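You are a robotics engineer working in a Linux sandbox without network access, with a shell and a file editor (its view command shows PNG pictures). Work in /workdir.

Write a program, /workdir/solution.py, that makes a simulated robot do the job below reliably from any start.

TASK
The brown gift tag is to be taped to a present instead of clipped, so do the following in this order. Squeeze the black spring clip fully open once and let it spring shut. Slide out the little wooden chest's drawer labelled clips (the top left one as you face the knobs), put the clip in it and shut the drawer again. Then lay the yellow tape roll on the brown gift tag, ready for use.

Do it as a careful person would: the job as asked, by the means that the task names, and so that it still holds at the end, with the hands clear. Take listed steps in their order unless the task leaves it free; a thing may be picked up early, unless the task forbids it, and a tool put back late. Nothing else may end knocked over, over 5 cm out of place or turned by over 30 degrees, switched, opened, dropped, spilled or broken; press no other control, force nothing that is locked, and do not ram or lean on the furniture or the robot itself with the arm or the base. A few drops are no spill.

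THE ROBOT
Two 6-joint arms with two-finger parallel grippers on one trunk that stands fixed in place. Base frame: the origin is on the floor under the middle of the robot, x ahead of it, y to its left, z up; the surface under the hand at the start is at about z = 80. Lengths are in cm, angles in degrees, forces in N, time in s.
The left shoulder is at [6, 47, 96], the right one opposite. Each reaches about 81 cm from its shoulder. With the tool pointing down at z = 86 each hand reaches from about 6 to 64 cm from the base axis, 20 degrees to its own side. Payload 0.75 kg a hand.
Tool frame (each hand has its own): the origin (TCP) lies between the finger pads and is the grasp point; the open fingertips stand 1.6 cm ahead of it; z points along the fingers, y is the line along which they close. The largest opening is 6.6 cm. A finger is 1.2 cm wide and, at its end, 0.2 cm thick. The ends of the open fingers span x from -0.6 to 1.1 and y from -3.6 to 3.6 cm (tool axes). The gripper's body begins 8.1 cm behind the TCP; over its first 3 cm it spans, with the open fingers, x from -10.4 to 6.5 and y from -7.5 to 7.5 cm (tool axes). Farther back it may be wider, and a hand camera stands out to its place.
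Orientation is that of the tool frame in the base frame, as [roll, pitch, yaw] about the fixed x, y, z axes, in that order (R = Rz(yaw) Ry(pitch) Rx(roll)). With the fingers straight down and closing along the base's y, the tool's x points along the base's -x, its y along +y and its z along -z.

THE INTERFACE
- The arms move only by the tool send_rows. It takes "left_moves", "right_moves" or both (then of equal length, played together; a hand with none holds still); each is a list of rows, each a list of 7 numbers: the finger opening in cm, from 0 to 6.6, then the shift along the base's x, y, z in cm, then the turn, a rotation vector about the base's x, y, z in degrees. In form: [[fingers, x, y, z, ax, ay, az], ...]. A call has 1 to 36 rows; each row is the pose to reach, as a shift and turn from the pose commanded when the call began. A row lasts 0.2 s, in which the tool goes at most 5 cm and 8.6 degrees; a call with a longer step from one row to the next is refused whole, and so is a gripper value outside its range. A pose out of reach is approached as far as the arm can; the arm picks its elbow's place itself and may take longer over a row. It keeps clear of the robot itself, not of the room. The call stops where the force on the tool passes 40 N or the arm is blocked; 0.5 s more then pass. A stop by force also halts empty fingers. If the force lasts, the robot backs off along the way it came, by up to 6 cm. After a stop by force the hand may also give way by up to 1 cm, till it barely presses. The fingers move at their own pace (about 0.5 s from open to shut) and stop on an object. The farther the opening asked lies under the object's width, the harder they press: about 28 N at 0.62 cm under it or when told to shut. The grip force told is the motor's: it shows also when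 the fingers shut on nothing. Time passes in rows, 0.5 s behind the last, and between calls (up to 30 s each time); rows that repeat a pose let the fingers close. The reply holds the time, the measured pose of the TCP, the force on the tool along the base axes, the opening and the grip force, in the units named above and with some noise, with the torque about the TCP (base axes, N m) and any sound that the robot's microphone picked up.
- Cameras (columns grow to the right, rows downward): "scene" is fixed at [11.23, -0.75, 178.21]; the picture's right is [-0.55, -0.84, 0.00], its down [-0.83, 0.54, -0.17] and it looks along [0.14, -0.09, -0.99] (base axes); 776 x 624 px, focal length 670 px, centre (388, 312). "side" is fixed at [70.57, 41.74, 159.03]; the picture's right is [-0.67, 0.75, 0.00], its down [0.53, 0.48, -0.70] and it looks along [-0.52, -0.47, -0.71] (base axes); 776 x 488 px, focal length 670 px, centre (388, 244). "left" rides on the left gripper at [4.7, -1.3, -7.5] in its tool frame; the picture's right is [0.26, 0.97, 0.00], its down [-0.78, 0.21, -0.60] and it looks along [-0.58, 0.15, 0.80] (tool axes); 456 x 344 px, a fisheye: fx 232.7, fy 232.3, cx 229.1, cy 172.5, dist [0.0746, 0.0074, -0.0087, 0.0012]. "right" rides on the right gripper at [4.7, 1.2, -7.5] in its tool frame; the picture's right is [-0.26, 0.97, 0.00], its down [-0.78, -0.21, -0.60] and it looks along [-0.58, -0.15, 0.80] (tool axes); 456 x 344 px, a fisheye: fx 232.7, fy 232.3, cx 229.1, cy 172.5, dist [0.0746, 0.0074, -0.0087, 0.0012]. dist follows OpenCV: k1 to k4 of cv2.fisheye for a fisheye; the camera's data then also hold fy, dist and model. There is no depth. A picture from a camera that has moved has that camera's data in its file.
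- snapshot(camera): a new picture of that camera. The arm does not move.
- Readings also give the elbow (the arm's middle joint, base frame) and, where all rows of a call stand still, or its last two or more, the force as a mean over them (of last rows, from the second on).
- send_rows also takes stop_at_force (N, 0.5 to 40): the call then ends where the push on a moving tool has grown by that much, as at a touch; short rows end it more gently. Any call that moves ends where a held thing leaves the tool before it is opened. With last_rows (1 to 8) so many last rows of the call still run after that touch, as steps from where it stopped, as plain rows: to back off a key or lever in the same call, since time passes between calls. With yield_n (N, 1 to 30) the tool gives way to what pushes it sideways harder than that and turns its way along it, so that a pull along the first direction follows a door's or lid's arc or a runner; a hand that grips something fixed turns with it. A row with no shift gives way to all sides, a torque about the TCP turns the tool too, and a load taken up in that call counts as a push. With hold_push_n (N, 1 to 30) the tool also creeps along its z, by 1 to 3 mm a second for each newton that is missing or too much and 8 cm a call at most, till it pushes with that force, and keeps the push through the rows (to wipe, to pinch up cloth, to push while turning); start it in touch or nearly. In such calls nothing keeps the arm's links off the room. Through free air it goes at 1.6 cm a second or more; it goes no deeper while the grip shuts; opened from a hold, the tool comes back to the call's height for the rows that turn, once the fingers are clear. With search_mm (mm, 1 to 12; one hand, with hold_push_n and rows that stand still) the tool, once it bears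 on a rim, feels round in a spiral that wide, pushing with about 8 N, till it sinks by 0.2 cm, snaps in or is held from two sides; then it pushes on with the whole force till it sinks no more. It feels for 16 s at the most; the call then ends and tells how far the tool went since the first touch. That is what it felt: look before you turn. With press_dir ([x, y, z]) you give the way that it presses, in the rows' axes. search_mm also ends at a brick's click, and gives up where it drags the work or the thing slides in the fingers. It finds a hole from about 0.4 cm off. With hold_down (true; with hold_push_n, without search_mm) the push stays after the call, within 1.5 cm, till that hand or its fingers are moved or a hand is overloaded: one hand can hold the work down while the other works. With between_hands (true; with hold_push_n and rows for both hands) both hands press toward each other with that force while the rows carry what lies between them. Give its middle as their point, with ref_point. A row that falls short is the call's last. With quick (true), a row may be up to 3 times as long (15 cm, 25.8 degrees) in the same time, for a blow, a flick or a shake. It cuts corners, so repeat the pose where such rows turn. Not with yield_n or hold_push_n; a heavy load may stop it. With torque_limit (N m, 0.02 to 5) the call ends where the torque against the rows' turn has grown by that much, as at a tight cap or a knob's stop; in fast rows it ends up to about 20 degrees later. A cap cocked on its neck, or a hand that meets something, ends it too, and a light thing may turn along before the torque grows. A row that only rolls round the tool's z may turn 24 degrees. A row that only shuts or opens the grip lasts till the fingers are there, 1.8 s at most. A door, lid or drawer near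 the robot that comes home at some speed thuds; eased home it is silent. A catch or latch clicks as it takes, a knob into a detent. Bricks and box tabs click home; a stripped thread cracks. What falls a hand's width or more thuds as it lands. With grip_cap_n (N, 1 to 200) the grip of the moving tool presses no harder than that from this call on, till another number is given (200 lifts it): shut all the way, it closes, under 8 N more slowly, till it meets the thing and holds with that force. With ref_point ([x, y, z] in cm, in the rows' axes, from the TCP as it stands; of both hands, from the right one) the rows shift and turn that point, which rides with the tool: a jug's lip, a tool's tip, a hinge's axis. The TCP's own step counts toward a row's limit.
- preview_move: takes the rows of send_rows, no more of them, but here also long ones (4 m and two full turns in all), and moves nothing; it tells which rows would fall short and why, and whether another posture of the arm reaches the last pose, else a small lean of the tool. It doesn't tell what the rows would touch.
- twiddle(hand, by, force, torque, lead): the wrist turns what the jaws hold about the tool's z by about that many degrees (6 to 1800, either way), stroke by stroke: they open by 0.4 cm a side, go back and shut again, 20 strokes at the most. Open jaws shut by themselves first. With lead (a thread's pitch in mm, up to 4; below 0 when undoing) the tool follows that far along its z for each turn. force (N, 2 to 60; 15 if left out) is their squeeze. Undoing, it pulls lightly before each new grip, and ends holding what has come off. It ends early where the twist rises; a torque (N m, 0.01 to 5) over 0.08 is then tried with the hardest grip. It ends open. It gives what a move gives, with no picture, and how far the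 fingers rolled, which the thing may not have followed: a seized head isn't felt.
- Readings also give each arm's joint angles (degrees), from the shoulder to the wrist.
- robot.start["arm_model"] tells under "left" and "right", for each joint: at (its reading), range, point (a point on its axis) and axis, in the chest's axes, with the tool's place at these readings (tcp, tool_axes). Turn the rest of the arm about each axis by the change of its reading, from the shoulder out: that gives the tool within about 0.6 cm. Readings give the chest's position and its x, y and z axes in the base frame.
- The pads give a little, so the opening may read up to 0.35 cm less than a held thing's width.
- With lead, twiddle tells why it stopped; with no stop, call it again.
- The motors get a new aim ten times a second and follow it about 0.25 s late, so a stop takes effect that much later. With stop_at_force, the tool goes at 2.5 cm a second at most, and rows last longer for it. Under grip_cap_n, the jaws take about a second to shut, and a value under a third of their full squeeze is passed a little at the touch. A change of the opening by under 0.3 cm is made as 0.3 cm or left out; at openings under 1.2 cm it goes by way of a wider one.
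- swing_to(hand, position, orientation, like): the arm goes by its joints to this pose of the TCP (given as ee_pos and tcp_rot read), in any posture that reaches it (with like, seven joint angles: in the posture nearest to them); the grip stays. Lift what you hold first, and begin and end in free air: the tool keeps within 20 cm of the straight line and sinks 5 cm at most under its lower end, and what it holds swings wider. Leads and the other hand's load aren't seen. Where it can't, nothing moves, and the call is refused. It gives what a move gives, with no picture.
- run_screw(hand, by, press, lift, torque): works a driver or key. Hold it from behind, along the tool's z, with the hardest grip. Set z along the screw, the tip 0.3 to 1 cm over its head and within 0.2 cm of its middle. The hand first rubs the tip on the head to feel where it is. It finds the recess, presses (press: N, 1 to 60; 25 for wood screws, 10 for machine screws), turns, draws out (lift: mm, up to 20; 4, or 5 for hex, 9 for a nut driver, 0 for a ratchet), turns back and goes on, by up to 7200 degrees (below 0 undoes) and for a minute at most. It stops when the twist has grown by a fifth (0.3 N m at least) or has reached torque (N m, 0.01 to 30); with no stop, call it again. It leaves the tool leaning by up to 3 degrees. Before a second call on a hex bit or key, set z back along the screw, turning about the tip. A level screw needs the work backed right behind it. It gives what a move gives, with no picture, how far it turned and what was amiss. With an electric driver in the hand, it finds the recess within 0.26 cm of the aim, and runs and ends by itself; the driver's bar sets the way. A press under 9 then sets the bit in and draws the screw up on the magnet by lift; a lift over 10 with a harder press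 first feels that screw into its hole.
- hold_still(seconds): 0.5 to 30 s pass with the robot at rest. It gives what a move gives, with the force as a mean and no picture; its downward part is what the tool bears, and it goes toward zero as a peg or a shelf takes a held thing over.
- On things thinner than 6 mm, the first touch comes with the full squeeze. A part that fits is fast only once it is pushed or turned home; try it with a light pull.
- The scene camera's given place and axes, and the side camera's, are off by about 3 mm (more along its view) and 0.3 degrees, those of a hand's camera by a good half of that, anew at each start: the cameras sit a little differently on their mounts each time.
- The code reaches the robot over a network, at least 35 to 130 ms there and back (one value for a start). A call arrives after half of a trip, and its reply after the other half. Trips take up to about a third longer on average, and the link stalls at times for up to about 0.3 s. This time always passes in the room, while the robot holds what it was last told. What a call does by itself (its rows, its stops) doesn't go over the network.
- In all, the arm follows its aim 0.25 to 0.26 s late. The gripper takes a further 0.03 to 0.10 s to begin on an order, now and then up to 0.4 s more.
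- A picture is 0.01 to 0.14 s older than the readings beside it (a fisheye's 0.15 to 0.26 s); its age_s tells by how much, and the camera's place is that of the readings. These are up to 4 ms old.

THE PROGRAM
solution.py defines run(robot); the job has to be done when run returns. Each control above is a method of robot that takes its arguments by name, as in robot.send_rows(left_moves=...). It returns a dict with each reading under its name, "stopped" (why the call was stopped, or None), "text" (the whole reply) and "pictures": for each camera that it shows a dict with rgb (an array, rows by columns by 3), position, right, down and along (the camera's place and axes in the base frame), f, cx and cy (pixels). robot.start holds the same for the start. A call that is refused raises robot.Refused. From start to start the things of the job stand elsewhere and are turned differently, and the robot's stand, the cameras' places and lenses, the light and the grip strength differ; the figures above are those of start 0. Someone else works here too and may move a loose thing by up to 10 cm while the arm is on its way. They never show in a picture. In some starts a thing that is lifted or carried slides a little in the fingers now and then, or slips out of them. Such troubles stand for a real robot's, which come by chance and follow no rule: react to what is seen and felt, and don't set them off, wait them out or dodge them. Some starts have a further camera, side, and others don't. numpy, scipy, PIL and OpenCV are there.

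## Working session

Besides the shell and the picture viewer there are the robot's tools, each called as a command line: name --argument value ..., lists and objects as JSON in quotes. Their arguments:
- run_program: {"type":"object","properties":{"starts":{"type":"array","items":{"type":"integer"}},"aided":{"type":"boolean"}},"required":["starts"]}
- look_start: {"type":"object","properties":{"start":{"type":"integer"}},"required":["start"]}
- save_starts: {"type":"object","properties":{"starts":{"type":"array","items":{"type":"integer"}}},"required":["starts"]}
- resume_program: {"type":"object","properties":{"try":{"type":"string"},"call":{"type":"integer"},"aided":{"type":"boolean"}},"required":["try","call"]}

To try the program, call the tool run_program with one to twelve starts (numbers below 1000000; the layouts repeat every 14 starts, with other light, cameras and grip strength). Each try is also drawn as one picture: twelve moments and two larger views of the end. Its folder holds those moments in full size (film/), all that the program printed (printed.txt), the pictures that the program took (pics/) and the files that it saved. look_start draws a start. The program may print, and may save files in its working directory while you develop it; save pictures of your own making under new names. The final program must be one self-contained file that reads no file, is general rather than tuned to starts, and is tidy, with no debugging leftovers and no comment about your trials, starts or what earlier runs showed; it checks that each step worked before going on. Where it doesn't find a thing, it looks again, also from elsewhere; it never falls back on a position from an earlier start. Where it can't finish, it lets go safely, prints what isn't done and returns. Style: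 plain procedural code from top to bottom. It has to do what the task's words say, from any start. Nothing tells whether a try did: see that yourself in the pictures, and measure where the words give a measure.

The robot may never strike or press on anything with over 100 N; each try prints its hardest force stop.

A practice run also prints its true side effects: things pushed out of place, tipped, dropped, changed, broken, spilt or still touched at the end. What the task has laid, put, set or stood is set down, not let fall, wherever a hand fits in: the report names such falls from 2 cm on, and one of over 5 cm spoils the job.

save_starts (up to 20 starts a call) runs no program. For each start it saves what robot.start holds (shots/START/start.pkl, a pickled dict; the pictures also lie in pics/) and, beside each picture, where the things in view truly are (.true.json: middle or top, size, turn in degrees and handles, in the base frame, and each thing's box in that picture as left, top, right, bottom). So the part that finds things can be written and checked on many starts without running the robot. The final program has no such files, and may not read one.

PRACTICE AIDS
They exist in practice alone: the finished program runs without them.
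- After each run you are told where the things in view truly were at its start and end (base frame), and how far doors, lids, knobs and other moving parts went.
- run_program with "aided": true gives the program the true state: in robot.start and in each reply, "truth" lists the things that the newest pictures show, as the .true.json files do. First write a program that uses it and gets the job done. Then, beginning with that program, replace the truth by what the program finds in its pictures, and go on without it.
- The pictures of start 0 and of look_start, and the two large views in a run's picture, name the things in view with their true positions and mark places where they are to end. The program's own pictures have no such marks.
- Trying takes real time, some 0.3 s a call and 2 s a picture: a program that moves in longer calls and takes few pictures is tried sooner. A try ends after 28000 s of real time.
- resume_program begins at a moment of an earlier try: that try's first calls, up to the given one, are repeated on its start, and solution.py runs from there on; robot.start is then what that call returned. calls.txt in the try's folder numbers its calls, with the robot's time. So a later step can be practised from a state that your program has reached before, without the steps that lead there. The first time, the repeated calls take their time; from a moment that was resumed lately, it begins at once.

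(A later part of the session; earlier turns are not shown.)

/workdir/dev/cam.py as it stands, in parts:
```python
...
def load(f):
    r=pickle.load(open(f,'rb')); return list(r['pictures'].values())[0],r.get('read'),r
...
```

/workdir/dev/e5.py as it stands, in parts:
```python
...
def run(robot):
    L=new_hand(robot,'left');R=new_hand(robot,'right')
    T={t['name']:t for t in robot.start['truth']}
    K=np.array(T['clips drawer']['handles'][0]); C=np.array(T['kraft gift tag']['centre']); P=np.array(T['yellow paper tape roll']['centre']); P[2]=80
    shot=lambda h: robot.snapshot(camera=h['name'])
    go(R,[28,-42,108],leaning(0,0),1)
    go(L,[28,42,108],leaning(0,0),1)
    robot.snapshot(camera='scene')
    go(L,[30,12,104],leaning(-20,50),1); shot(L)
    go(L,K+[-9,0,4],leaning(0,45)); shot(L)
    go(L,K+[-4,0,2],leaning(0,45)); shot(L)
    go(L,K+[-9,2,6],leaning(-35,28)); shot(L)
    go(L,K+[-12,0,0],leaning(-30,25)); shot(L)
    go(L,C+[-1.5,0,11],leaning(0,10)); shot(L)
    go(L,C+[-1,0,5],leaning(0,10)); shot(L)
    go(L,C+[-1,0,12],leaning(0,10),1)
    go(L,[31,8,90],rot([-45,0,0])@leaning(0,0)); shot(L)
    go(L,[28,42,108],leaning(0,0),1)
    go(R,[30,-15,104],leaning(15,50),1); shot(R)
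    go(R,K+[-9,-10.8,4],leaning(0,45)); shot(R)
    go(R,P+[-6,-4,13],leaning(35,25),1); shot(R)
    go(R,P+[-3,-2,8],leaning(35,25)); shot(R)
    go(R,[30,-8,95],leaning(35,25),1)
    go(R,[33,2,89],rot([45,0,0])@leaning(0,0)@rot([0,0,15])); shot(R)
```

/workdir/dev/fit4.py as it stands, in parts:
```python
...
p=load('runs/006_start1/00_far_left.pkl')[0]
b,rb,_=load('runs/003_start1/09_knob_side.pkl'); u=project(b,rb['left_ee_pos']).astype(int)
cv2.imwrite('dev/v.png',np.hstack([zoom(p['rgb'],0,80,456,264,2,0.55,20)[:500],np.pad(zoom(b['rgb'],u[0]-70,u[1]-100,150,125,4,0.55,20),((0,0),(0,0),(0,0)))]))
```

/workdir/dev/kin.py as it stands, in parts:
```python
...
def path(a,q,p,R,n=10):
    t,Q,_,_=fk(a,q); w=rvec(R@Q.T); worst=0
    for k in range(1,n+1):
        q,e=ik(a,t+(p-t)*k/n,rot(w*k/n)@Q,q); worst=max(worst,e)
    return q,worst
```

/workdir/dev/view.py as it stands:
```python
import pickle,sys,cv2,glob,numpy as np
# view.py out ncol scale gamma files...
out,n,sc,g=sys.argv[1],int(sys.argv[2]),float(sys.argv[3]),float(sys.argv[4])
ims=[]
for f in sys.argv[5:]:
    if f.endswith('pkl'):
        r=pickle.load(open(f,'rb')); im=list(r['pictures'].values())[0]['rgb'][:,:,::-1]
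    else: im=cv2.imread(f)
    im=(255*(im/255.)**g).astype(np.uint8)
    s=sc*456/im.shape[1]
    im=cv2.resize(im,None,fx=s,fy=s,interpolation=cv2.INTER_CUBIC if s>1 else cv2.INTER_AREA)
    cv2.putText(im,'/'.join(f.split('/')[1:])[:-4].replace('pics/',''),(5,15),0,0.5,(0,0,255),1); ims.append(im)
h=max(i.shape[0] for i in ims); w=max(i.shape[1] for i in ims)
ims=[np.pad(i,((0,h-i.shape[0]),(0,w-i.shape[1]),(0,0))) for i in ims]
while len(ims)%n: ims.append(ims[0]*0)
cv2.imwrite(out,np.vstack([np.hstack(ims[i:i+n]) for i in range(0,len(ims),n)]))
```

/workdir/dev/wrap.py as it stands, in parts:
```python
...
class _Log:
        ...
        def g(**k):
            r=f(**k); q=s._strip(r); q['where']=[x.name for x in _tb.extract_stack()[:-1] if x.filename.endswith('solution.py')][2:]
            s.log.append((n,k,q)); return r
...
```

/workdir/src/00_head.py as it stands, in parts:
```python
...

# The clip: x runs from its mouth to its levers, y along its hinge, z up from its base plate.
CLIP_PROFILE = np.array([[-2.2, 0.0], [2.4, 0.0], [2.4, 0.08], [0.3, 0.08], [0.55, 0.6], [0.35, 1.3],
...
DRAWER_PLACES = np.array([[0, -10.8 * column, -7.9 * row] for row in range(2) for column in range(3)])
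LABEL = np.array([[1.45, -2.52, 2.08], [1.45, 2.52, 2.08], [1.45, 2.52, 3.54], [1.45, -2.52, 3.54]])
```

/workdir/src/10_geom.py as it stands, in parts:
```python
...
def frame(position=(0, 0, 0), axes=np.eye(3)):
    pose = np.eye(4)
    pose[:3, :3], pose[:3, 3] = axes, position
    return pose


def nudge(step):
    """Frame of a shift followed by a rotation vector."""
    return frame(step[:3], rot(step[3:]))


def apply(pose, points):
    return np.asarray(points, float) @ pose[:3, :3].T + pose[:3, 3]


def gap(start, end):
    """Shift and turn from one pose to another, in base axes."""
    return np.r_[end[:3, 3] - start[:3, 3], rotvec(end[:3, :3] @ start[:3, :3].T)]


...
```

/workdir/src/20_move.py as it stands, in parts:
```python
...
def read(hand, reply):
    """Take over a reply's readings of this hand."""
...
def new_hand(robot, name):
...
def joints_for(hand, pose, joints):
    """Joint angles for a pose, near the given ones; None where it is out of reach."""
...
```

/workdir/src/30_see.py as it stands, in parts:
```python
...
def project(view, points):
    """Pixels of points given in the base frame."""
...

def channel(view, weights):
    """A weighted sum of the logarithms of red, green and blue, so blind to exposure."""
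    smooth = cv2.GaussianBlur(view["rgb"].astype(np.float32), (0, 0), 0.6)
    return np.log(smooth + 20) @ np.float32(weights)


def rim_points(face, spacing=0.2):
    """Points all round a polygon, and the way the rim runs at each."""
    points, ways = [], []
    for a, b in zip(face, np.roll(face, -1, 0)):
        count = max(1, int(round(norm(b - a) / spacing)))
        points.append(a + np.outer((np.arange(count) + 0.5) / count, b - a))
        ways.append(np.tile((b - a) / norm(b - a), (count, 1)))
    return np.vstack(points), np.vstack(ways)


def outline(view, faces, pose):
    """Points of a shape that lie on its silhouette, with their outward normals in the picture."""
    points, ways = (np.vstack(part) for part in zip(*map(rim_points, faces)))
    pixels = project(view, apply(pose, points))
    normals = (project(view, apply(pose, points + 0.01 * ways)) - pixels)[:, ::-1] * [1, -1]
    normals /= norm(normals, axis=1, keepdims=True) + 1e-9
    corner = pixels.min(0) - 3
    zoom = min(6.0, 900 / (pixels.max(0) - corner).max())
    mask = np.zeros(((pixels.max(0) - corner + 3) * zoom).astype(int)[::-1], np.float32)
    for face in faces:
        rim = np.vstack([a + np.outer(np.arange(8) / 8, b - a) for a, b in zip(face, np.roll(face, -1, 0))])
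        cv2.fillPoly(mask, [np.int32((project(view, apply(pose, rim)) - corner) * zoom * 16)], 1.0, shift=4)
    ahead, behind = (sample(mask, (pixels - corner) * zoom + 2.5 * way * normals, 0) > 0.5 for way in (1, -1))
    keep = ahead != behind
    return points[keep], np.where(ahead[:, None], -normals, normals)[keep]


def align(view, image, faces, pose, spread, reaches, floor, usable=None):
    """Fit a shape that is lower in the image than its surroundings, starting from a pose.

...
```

View /workdir/dev/v.png

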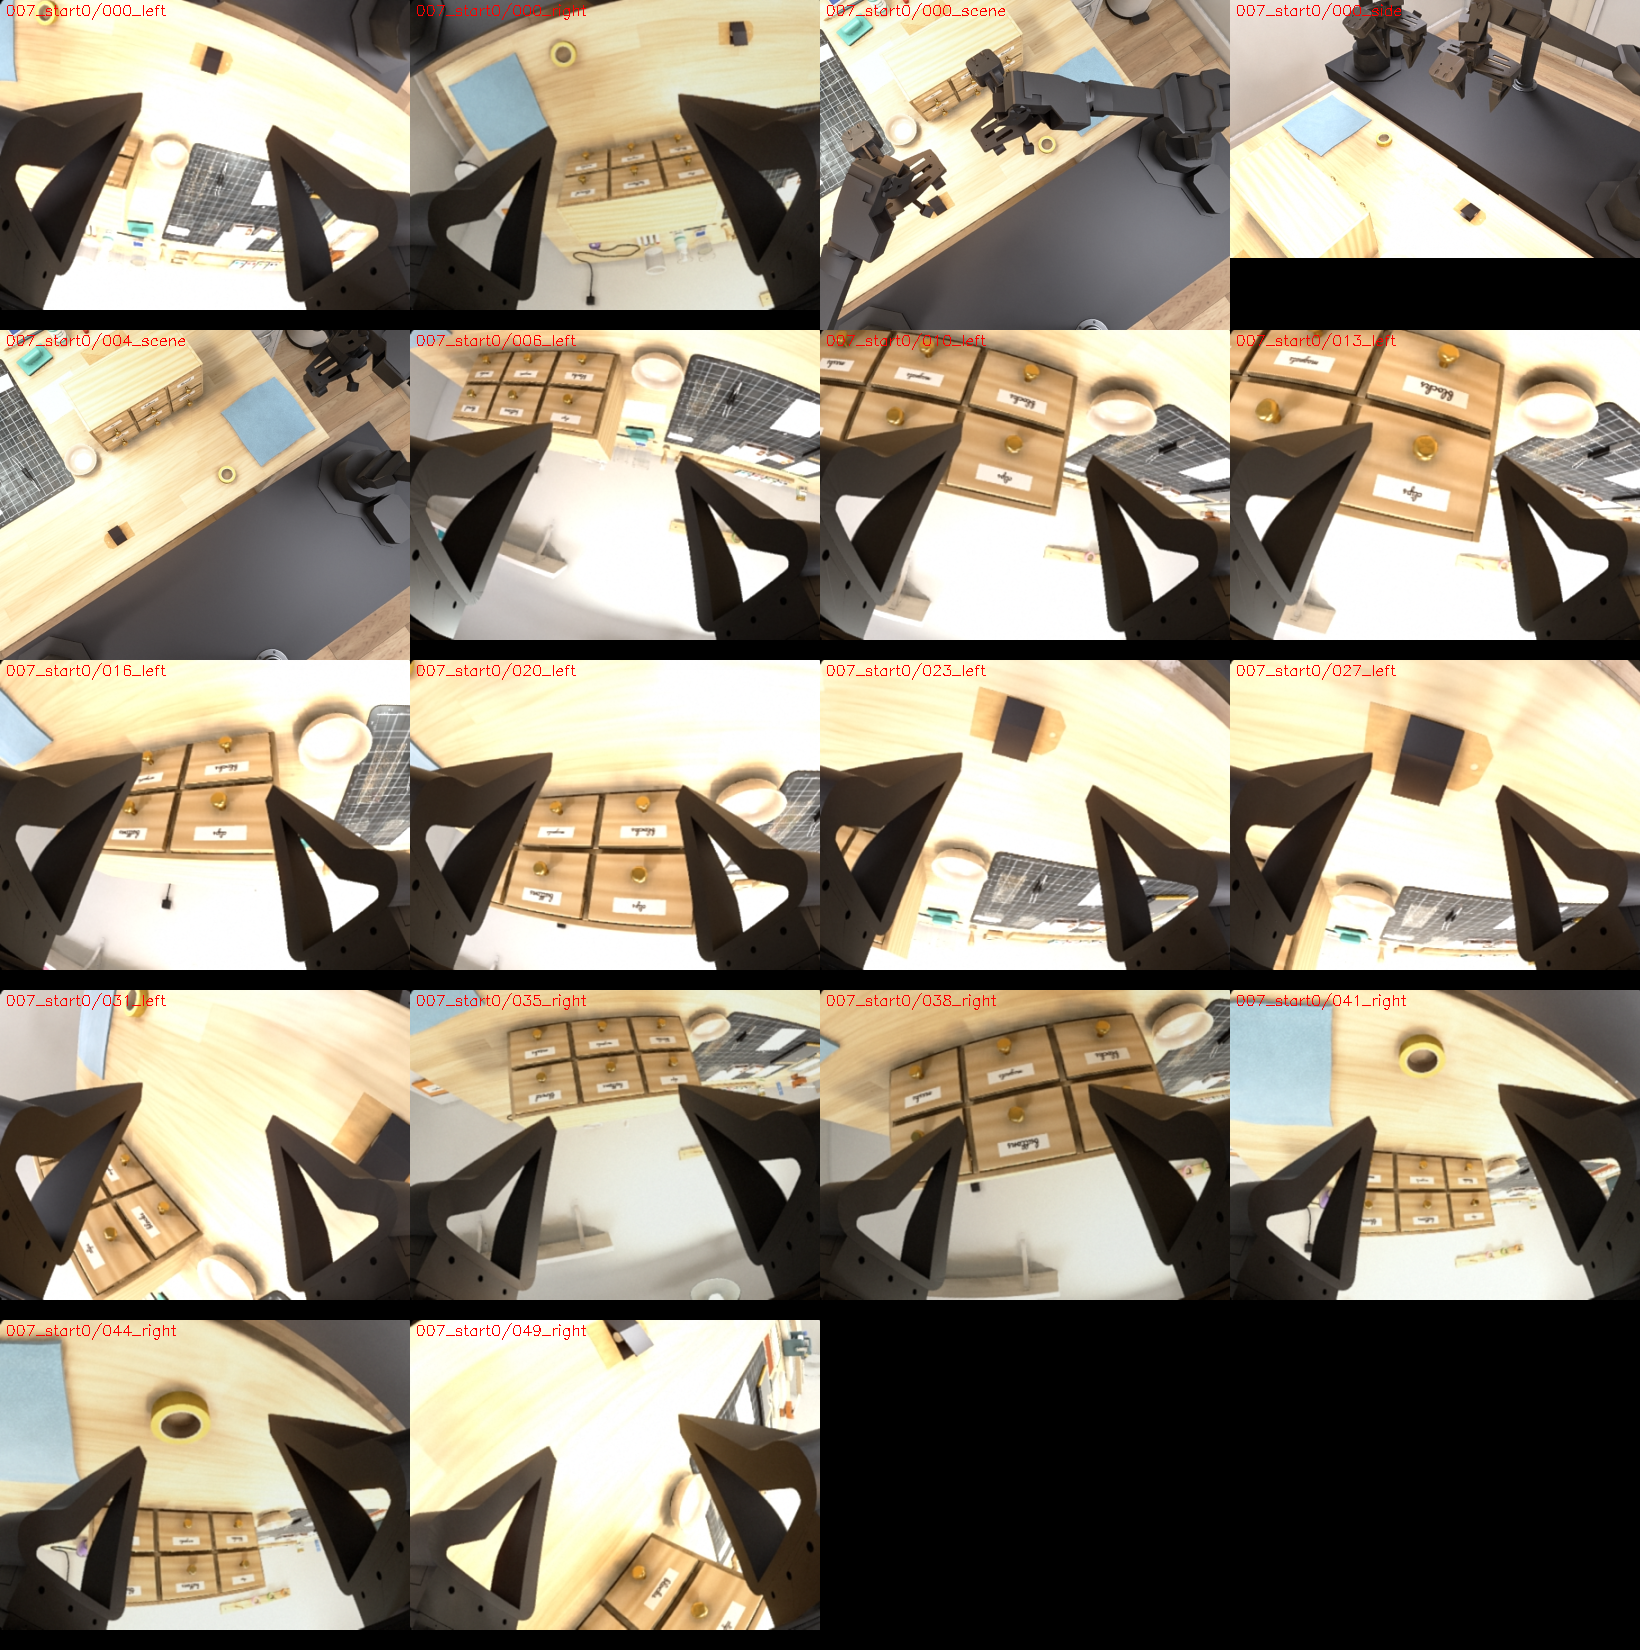

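```bash
cd /workdir; F=""; for s in 2 3 5 6 7; do P=(runs/007_start$s/pics/*.png); S=$(ls runs/007_start$s/pics/*scene.png | tail -1); L=($(ls runs/007_start$s/pics/*left.png)); R=($(ls runs/007_start$s/pics/*right.png)); F="$F $S ${L[1]} ${L[3]} ${L[7]} ${R[4]}"; done; python dev/view.py dev/v.png 5 0.75 1 $F; python - <<'E'
import pickle
L=pickle.load(open('/workdir/runs/007_start2/log.pkl','rb'))
print(L[0][2]['truth']); print(L[0][2]['pictures']['left']); print(L[0][2]['arm_model']['left'])
E
```

```text
[{'name': 'spring clip jaw', 'centre': [34.1, 21.0, 81.2], 'moves': 'turns', 'axis': [0.0, 1.0, 0.0], 'pivot': [34.0, 21.0, 80.7], 'now': -0.0, 'shut_open': [0.0, 28.0]}, {'name': 'clips drawer', 'centre': [61.6, 5.8, 90.9], 'handles': [[54.5, 5.8, 91.2]], 'moves': 'slides', 'axis': [-1.0, 0.0, 0.0], 'now': 0.0, 'shut_open': [0.0, 10.5]}, {'name': 'spring clip', 'centre': [34.1, 21.0, 80.6], 'size': [3.2, 4.6, 1.1], 'yaw': -90.0, 'tilt': 0, 'foot_top_z': [80.0, 81.2]}, {'name': 'yellow paper tape roll', 'centre': [30.8, -15.2, 80.7], 'size': [4.8, 4.8, 1.5], 'yaw': 39.0, 'tilt': 0, 'foot_top_z': [80.0, 81.5]}, {'name': 'kraft gift tag', 'centre': [34.0, 21.0, 80.0], 'size': [8.0, 4.6, 0.0], 'yaw': -90.0, 'tilt': 0, 'foot_top_z': [80.0, 80.0]}, {'name': 'buttons drawer', 'centre': [61.6, -5.0, 90.9], 'handles': [[54.5, -5.0, 91.2]], 'moves': 'slides', 'axis': [-1.0, 0.0, 0.0], 'now': 0.0, 'shut_open': [0.0, 10.5]}, {'name': 'thread drawer', 'centre': [61.6, -15.8, 90.9], 'handles': [[54.5, -15.8, 91.2]], 'moves': 'slides', 'axis': [-1.0, 0.0, 0.0], 'now': 0.0, 'shut_open': [0.0, 10.5]}, {'name': 'scrap dish', 'centre': [57.5, 18.5, 81.5], 'size': [9.0, 8.8, 3.1], 'yaw': -90.0, 'tilt': 0, 'foot_top_z': [80.0, 83.1]}, {'name': 'wiping cloth', 'centre': [39.3, -32.7, 80.3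], 'corners': [[49.3, -42.0, 80.3], [48.5, -22.3, 80.4], [28.6, -23.0, 80.4], [29.4, -42.7, 80.3]], 'top_z': 80.4, 'own_corners': [[28.6, -23.0, 80.4], [29.4, -42.7, 80.3], [49.3, -42.0, 80.3], [48.5, -22.3, 80.4]], 'lies_open': 1.0}]
{'position': array([ 26.32,  16.01, 121.72]), 'right': array([-0.2545,  0.967 ,  0.0114]), 'down': array([0.7805, 0.1983, 0.5929]), 'along': array([ 0.5711,  0.1598, -0.8051]), 'f': 232.7, 'cx': 229.1, 'cy': 172.5, 'fy': 232.3, 'dist': array([ 0.0746,  0.0074, -0.0087,  0.0012]), 'model': 'fisheye', 'age_s': 0.242}
{'at': [49.93, 8.95, 0.0, 62.44, 0.07, 109.31, 49.83], 'range': [[-175.0, 175.0], [-104.0, 70.0], [0.0, 0.0], [2.0, 178.0], [-175.0, 175.0], [-105.0, 126.0], [-175.0, 175.0]], 'point': [[6.0, 47.0, -4.8], [6.0, 47.0, 0.0], [6.0, 47.0, 0.0], [12.79, 38.93, 28.71], [24.99, 24.42, 35.09], [31.09, 17.17, 38.29], [31.0, 17.26, 27.81]], 'axis': [[0.0, 0.0, -1.0], [0.7653, 0.6437, 0.0], [0.0, 0.0, 0.0], [0.7653, 0.6437, 0.0], [-0.61, 0.7252, -0.3192], [0.7655, 0.6434, -0.0011], [0.0086, -0.0085, 0.9999]], 'slides': [False, False, False, False, False, False, False], 'tcp': [30.93, 17.34, 18.31], 'tool_axes': [[-1.0, 0.0013, 0.0078], [0.0014, 1.0, 0.0085], [-0.0078, 0.0085, -0.9999]]}
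```

View /workdir/dev/v.png

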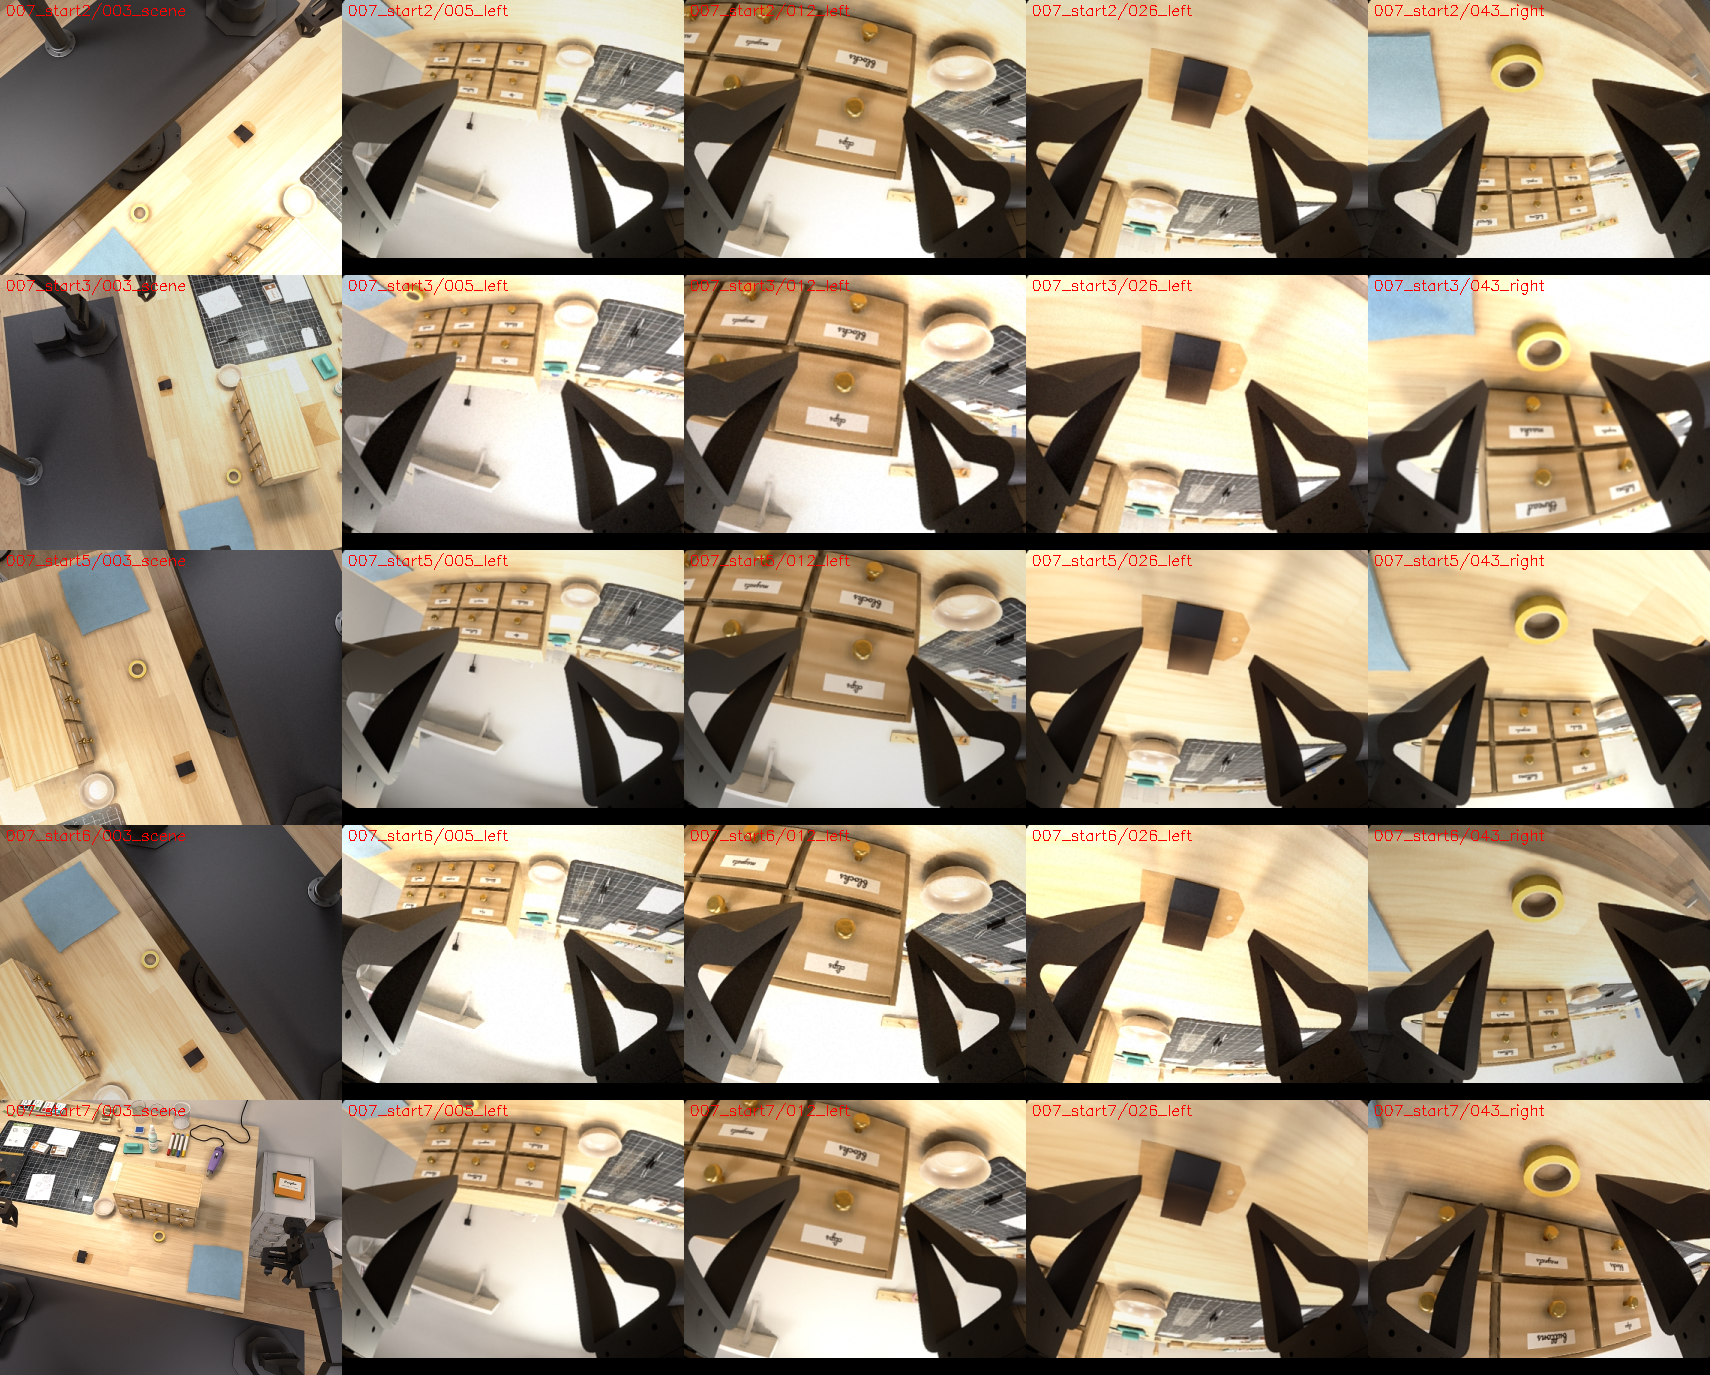

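```bash
cd /workdir; cat dev/head.py; cat > dev/base.py <<'E'
import glob,pickle,sys,os,time
for f in sorted(glob.glob('/workdir/src/*.py')): exec(compile(open(f).read(),f,'exec'))
from scipy.optimize import least_squares
np.set_printoptions(precision=2,suppress=True,linewidth=170)
class Fake:
    def __init__(s,run):
        s.run=run; s.log=pickle.load(open(run+'/log.pkl','rb')); s.start=s.reply(0); s.k=0
    def reply(s,k):
        r=dict(s.log[k][2]); r['pictures']={c:dict(p,rgb=cv2.imread(f'{s.run}/pics/{k:03d}_{c}.png')[:,:,::-1].copy()) for c,p in r.get('pictures',{}).items() if os.path.exists(f'{s.run}/pics/{k:03d}_{c}.png')}
        return r
    def snapshot(s,camera): return s.reply(s.k)
    def last(s,k):
        while 'left_ee_pos' not in s.log[k][2]: k-=1
        return s.log[k][2]
    def shots(s,cam): return [k for k,l in enumerate(s.log) if l[0]=='snapshot' and l[1]['camera']==cam]
    def truth(s,k=0): return {t['name']:t for t in s.log[k][2]['truth']}
def draw(view,items,zoom=2,gamma=1):
    im=cv2.resize((255*(view['rgb'][:,:,::-1]/255.)**gamma).astype(np.uint8),None,fx=zoom,fy=zoom,interpolation=cv2.INTER_CUBIC)
    c=cv2.findContours(cv2.resize((view['hidden']>0.5).astype(np.uint8),None,fx=zoom,fy=zoom),cv2.RETR_LIST,cv2.CHAIN_APPROX_NONE)[0]
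    cv2.drawContours(im,c,-1,(255,0,0),1)
    for faces,pose in items:
        try: p=outline(view,faces,pose)[0]
        except Exception as e: continue
        for u in (project(view,apply(pose,p))+.5)*zoom-.5: cv2.circle(im,tuple(np.int32(np.round(u))),1 if zoom>2 else 0,(0,0,255),-1)
    return im
def mont(ims,n,out='/workdir/dev/v.png'):
    h=max(i.shape[0] for i in ims); w=max(i.shape[1] for i in ims)
    ims=[np.pad(i,((0,h-i.shape[0]),(0,w-i.shape[1]),(0,0))) for i in ims]
    while len(ims)%n: ims.append(ims[0]*0)
    cv2.imwrite(out,np.vstack([np.hstack(ims[i:i+n]) for i in range(0,len(ims),n)]))
E
python - <<'E'
import re
s=open('/workdir/src/30_see.py').read()
a=s.index('def channel'); b=s.index('def rim_points')
s=s[:a]+'''def channel(view, weights):
    """A weighted sum of red, green and blue, each as a share of its bright parts."""
    smooth = cv2.GaussianBlur(view["rgb"].astype(np.float32), (0, 0), 0.6)
    return smooth @ np.float32(weights) / np.percentile(smooth[::4, ::4, 0], 85)


def paint(view, solids, pose, margin):
    """Mask of the pixels that convex solids cover, widened by a margin."""
    mask = np.zeros(view["rgb"].shape[:2], np.uint8)
    for corners in solids:
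        edges = [np.linspace(a, b, 5) for a, b in itertools.combinations(corners, 2)]
        pixels = project(view, apply(pose, np.vstack(edges)))
        cv2.fillConvexPoly(mask, cv2.convexHull(np.int32(np.clip(pixels, -2000, 2000).round())), 1)
    disc = cv2.getStructuringElement(cv2.MORPH_ELLIPSE, (2 * margin + 1, 2 * margin + 1))
    return cv2.dilate(mask, disc).astype(np.float32)


def fingers(parts, opening):
    """These parts of a finger, for both fingers at an opening."""
    return [(FINGER[part] + [0, opening / 2, 0]) * [1, side, 1] for side in (1, -1) for part in parts]


def camera_pose(picture):
    return frame(picture["position"], np.transpose([picture["right"], picture["down"], picture["along"]]))


def look(hand):
    """A new picture of this hand's camera, with its own fingers masked."""
    view = dict(hand["robot"].snapshot(camera=hand["name"])["pictures"][hand["name"]])
    view["pose"] = hand["pose"] @ hand["mount"]
    view["hidden"] = paint(view, fingers(FINGER_SOLIDS, hand["opening"]), hand["pose"], 3)
    return view


'''+s[b:]
s+='''

def locate_camera(hand):
    """Find where the camera sits on the hand from the outline of its open fingers."""
    view = dict(hand["robot"].snapshot(camera=hand["name"])["pictures"][hand["name"]])
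    view["pose"] = inv(hand["read"]) @ camera_pose(view)
    view["hidden"] = np.zeros(view["rgb"].shape[:2], np.float32)
    tool, share = align(view, channel(view, RED), fingers(FINGER_FACES, hand["opening"]), frame(),
                        [0.25, 0.25, 0.25, 0.15, 0.15, 0.15], [12, 8, 4, 2], 0.06,
                        lambda points: points[:, 2] > -1.6)
    hand["mount"] = inv(tool) @ view["pose"]
    return share
'''
open('/workdir/src/30_see.py','w').write(s)
s=open('/workdir/src/00_head.py').read()
s=s.replace('''# The clip: x runs''','''RED, BLUE = (1, 0, 0), (0, 0, 1)

# The corners of a finger in the tool frame, with y counted from the gripping face.
FINGER = np.array([[0.83, 0, 1.67], [-0.13, 0, 1.68], [-2.45, 0.62, -4.9], [1.87, 0.55, -3.38],
                   [1.87, 2.36, -3.38], [0.83, 0.29, 1.67], [3.0, 0.7, -5.4], [3.0, 2.8, -5.4],
                   [-2.45, 0.9, -8.1], [3.0, 0.9, -8.1], [-2.45, 3.0, -8.1], [3.0, 3.0, -8.1]])
FINGER_FACES = [[0, 1, 2, 3], [0, 5, 4, 3]]
FINGER_SOLIDS = [[0, 1, 2, 3], [0, 5, 4, 3], [2, 3, 4, 6, 7], [2, 6, 7, 8, 9, 10, 11]]

# The clip: x runs''')
open('/workdir/src/00_head.py','w').write(s)
E
cat > dev/a1.py <<'E'
exec(open('/workdir/dev/base.py').read())
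ims=[];OUT={}
LAB=[LABEL+p for p in DRAWER_PLACES]
for s in (0,2,3,5,6,7):
    r=Fake(f'runs/007_start{s}'); T=r.truth(); K=frame(T['clips drawer']['handles'][0])
    for name in('left','right'):
        h=new_hand(r,name); ks=r.shots(name)
        ms=[]
        for k in ks:
            r.k=k; read(h,r.last(k)); sh=locate_camera(h); ms.append((sh,h['mount']))
        P=np.array([m[1][:3,3] for m in ms]); print(s,name,'share',np.array([m[0] for m in ms]),P.mean(0),P.std(0))
        h['mount']=ms[0][1].copy(); h['mount'][:3,3]=np.median(P,0)
        for k in (ks[:5] if name=='left' else ks[:4]):
            r.k=k; read(h,r.last(k)); h['pose']=h['read']; v=look(h); im=channel(v,(0.5,0,-1))
            best=None
            for roll in(-7,-3.5,0,3.5,7):
              for pit in (-3,0,3):
                E=h['read']@nudge(np.array([0,0,0,0,pit,roll]))@inv(h['read'])
                p,sh=align(v,im,LAB,E@K,[1.5,1.5,1.5,3,3,3],[10,6,3,2],0.04)
                if best is None or sh>best[1]: best=p,sh
            p,sh=align(v,im,LAB,best[0],[3,3,3,10,10,10],[2,2],0.04)
            true=K@inv(p)@h['read']; g=gap(h['read'],true)
            q=joints_for(h,true,h['joints']); q0=joints_for(h,h['read'],h['joints'])
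            print('  ',k,'%.2f'%sh,'dp',g[:3],'dr(tool)',h['read'][:3,:3].T@g[3:],'dq',q-q0,'q',h['joints'].round(0),abs(q0-h['joints']).max().round(2))
            OUT[s,name,k]=(sh,true,h['mount'])
            if s==3: ims.append(draw(v,[(LAB,p)],1))
mont(ims,3); pickle.dump(OUT,open('dev/a1.pkl','wb'))
E
time python dev/a1.py
```

```text
import cv2
import numpy as np
from numpy.linalg import inv, norm
from scipy.ndimage import map_coordinates
from scipy.spatial.transform import RotationTraceback (most recent call last):
  File "/workdir/dev/a1.py", line 10, in <module>
    r.k=k; read(h,r.last(k)); sh=locate_camera(h); ms.append((sh,h['mount']))
                                 ~~~~~~~~~~~~~^^^
  File "/workdir/src/30_see.py", line 130, in locate_camera
    view = dict(hand["robot"].snapshot(camera=hand["name"])["pictures"][hand["name"]])
                ~~~~~~~~~~~~~~~~~~~~~~~~~~~~~~~~~~~~~~~~~~~~~~~~~~~~~~~^^^^^^^^^^^^^^
KeyError: 'left'

real	0m0.554s
user	0m0.595s
sys	0m0.079s
```

View /workdir/dev/v.png

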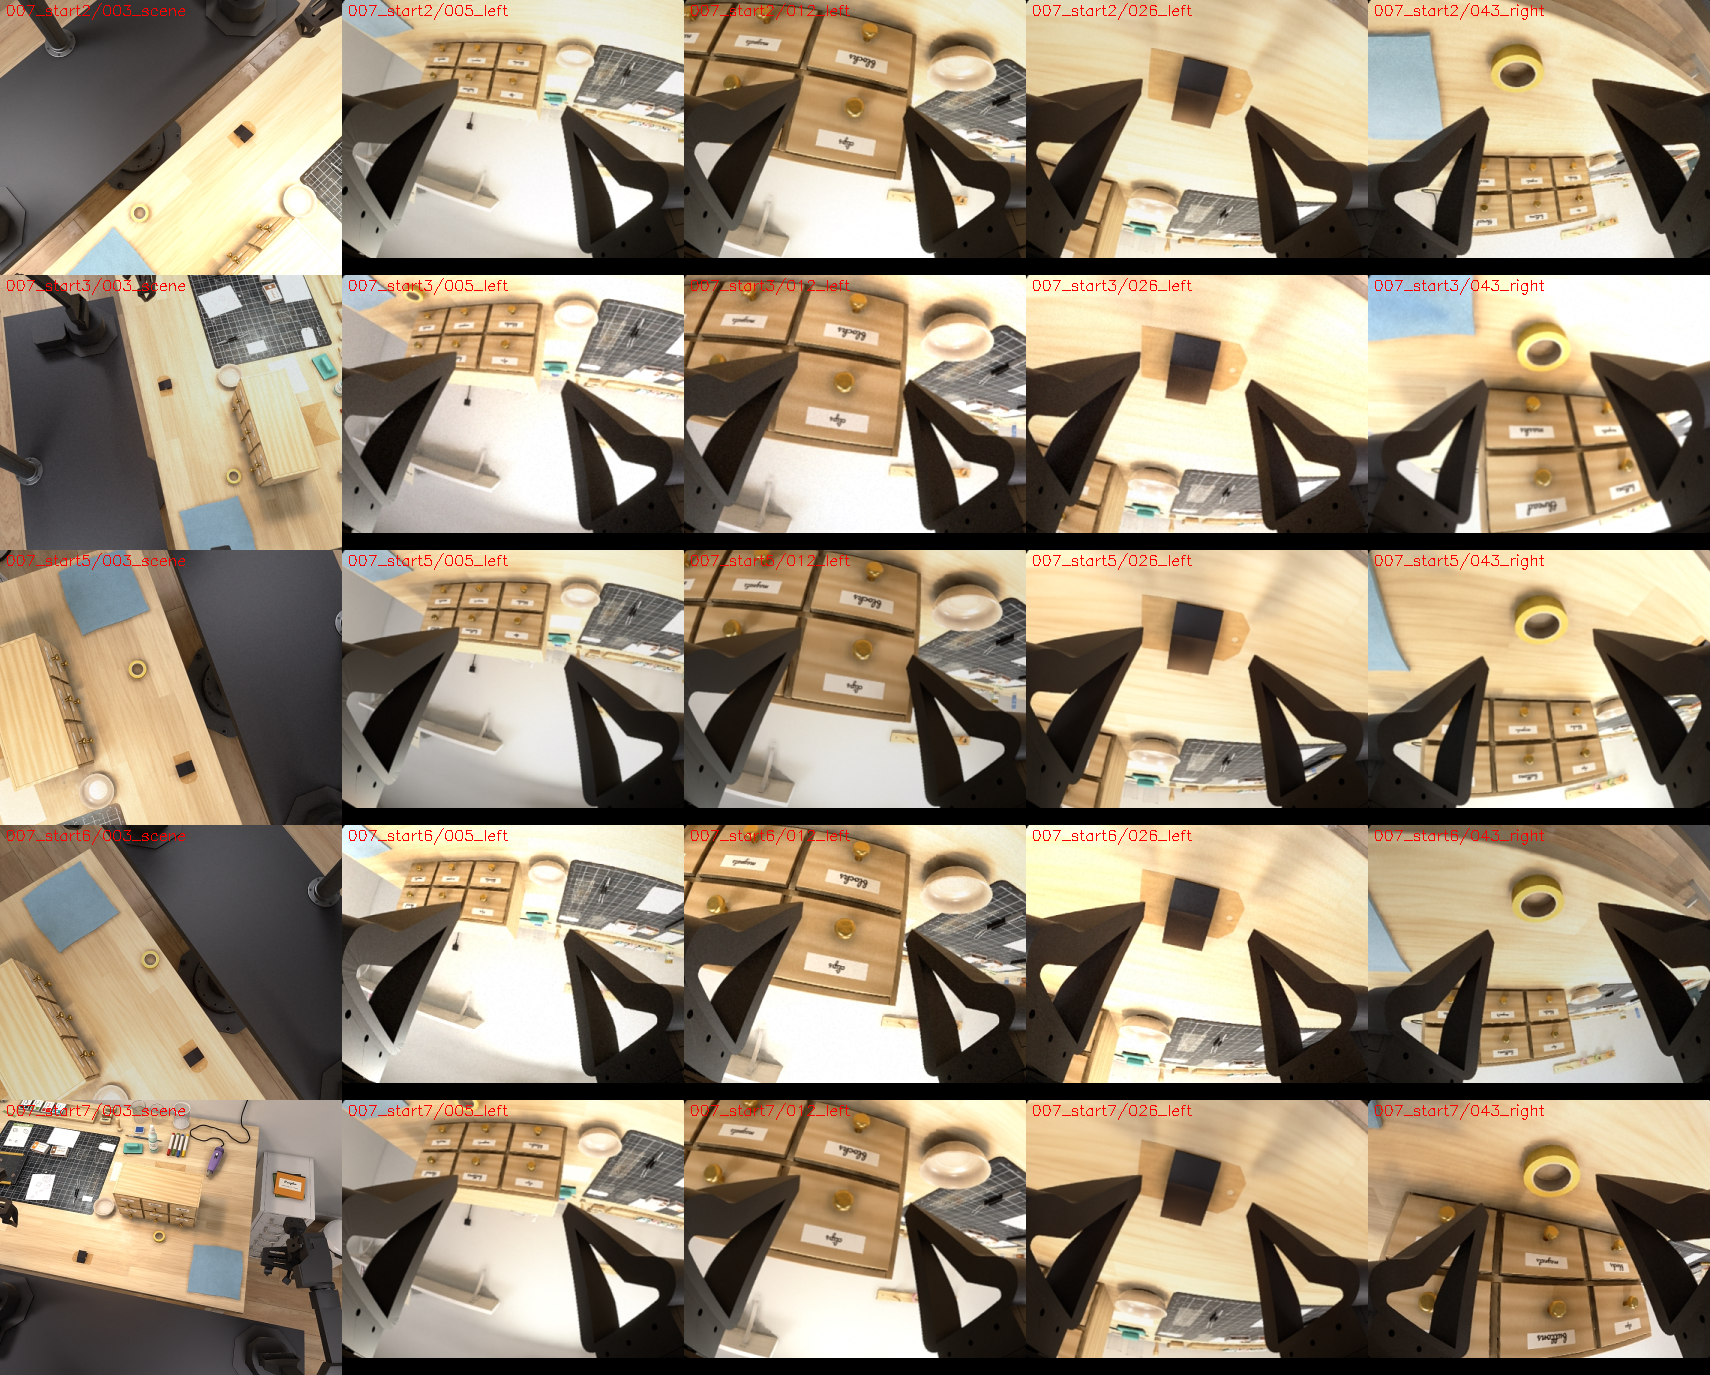

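```bash
cd /workdir; head -8 runs/007_start0/calls.txt | cut -c1-120; python - <<'E'
import pickle
L=pickle.load(open('/workdir/runs/007_start0/log.pkl','rb'))
print([(i,l[0][:4],l[1].get('camera')) for i,l in enumerate(L) if l[0]=='snapshot'])
E
grep -n snapshot runs/007_start0/calls.txt | cut -c1-60
```

```text
1 2.6 s send_rows
2 5.0 s send_rows
3 5.2 s snapshot
4 7.6 s send_rows
5 7.7 s snapshot
6 9.5 s send_rows
7 10.3 s send_rows
8 10.4 s snapshot
[(3, 'snap', 'scene'), (5, 'snap', 'left'), (8, 'snap', 'left'), (11, 'snap', 'left'), (14, 'snap', 'left'), (17, 'snap', 'left'), (20, 'snap', 'left'), (23, 'snap', 'left'), (27, 'snap', 'left'), (30, 'snap', 'right'), (33, 'snap', 'right'), (35, 'snap', 'right'), (38, 'snap', 'right'), (42, 'snap', 'right')]
3:3 5.2 s snapshot
5:5 7.7 s snapshot
8:8 10.4 s snapshot
11:11 12.4 s snapshot
14:14 14.9 s snapshot
17:17 17.1 s snapshot
20:20 20.0 s snapshot
23:23 21.9 s snapshot
27:27 25.9 s snapshot
30:30 31.3 s snapshot
33:33 33.9 s snapshot
35:35 36.0 s snapshot
38:38 38.1 s snapshot
42:42 43.0 s snapshot
```

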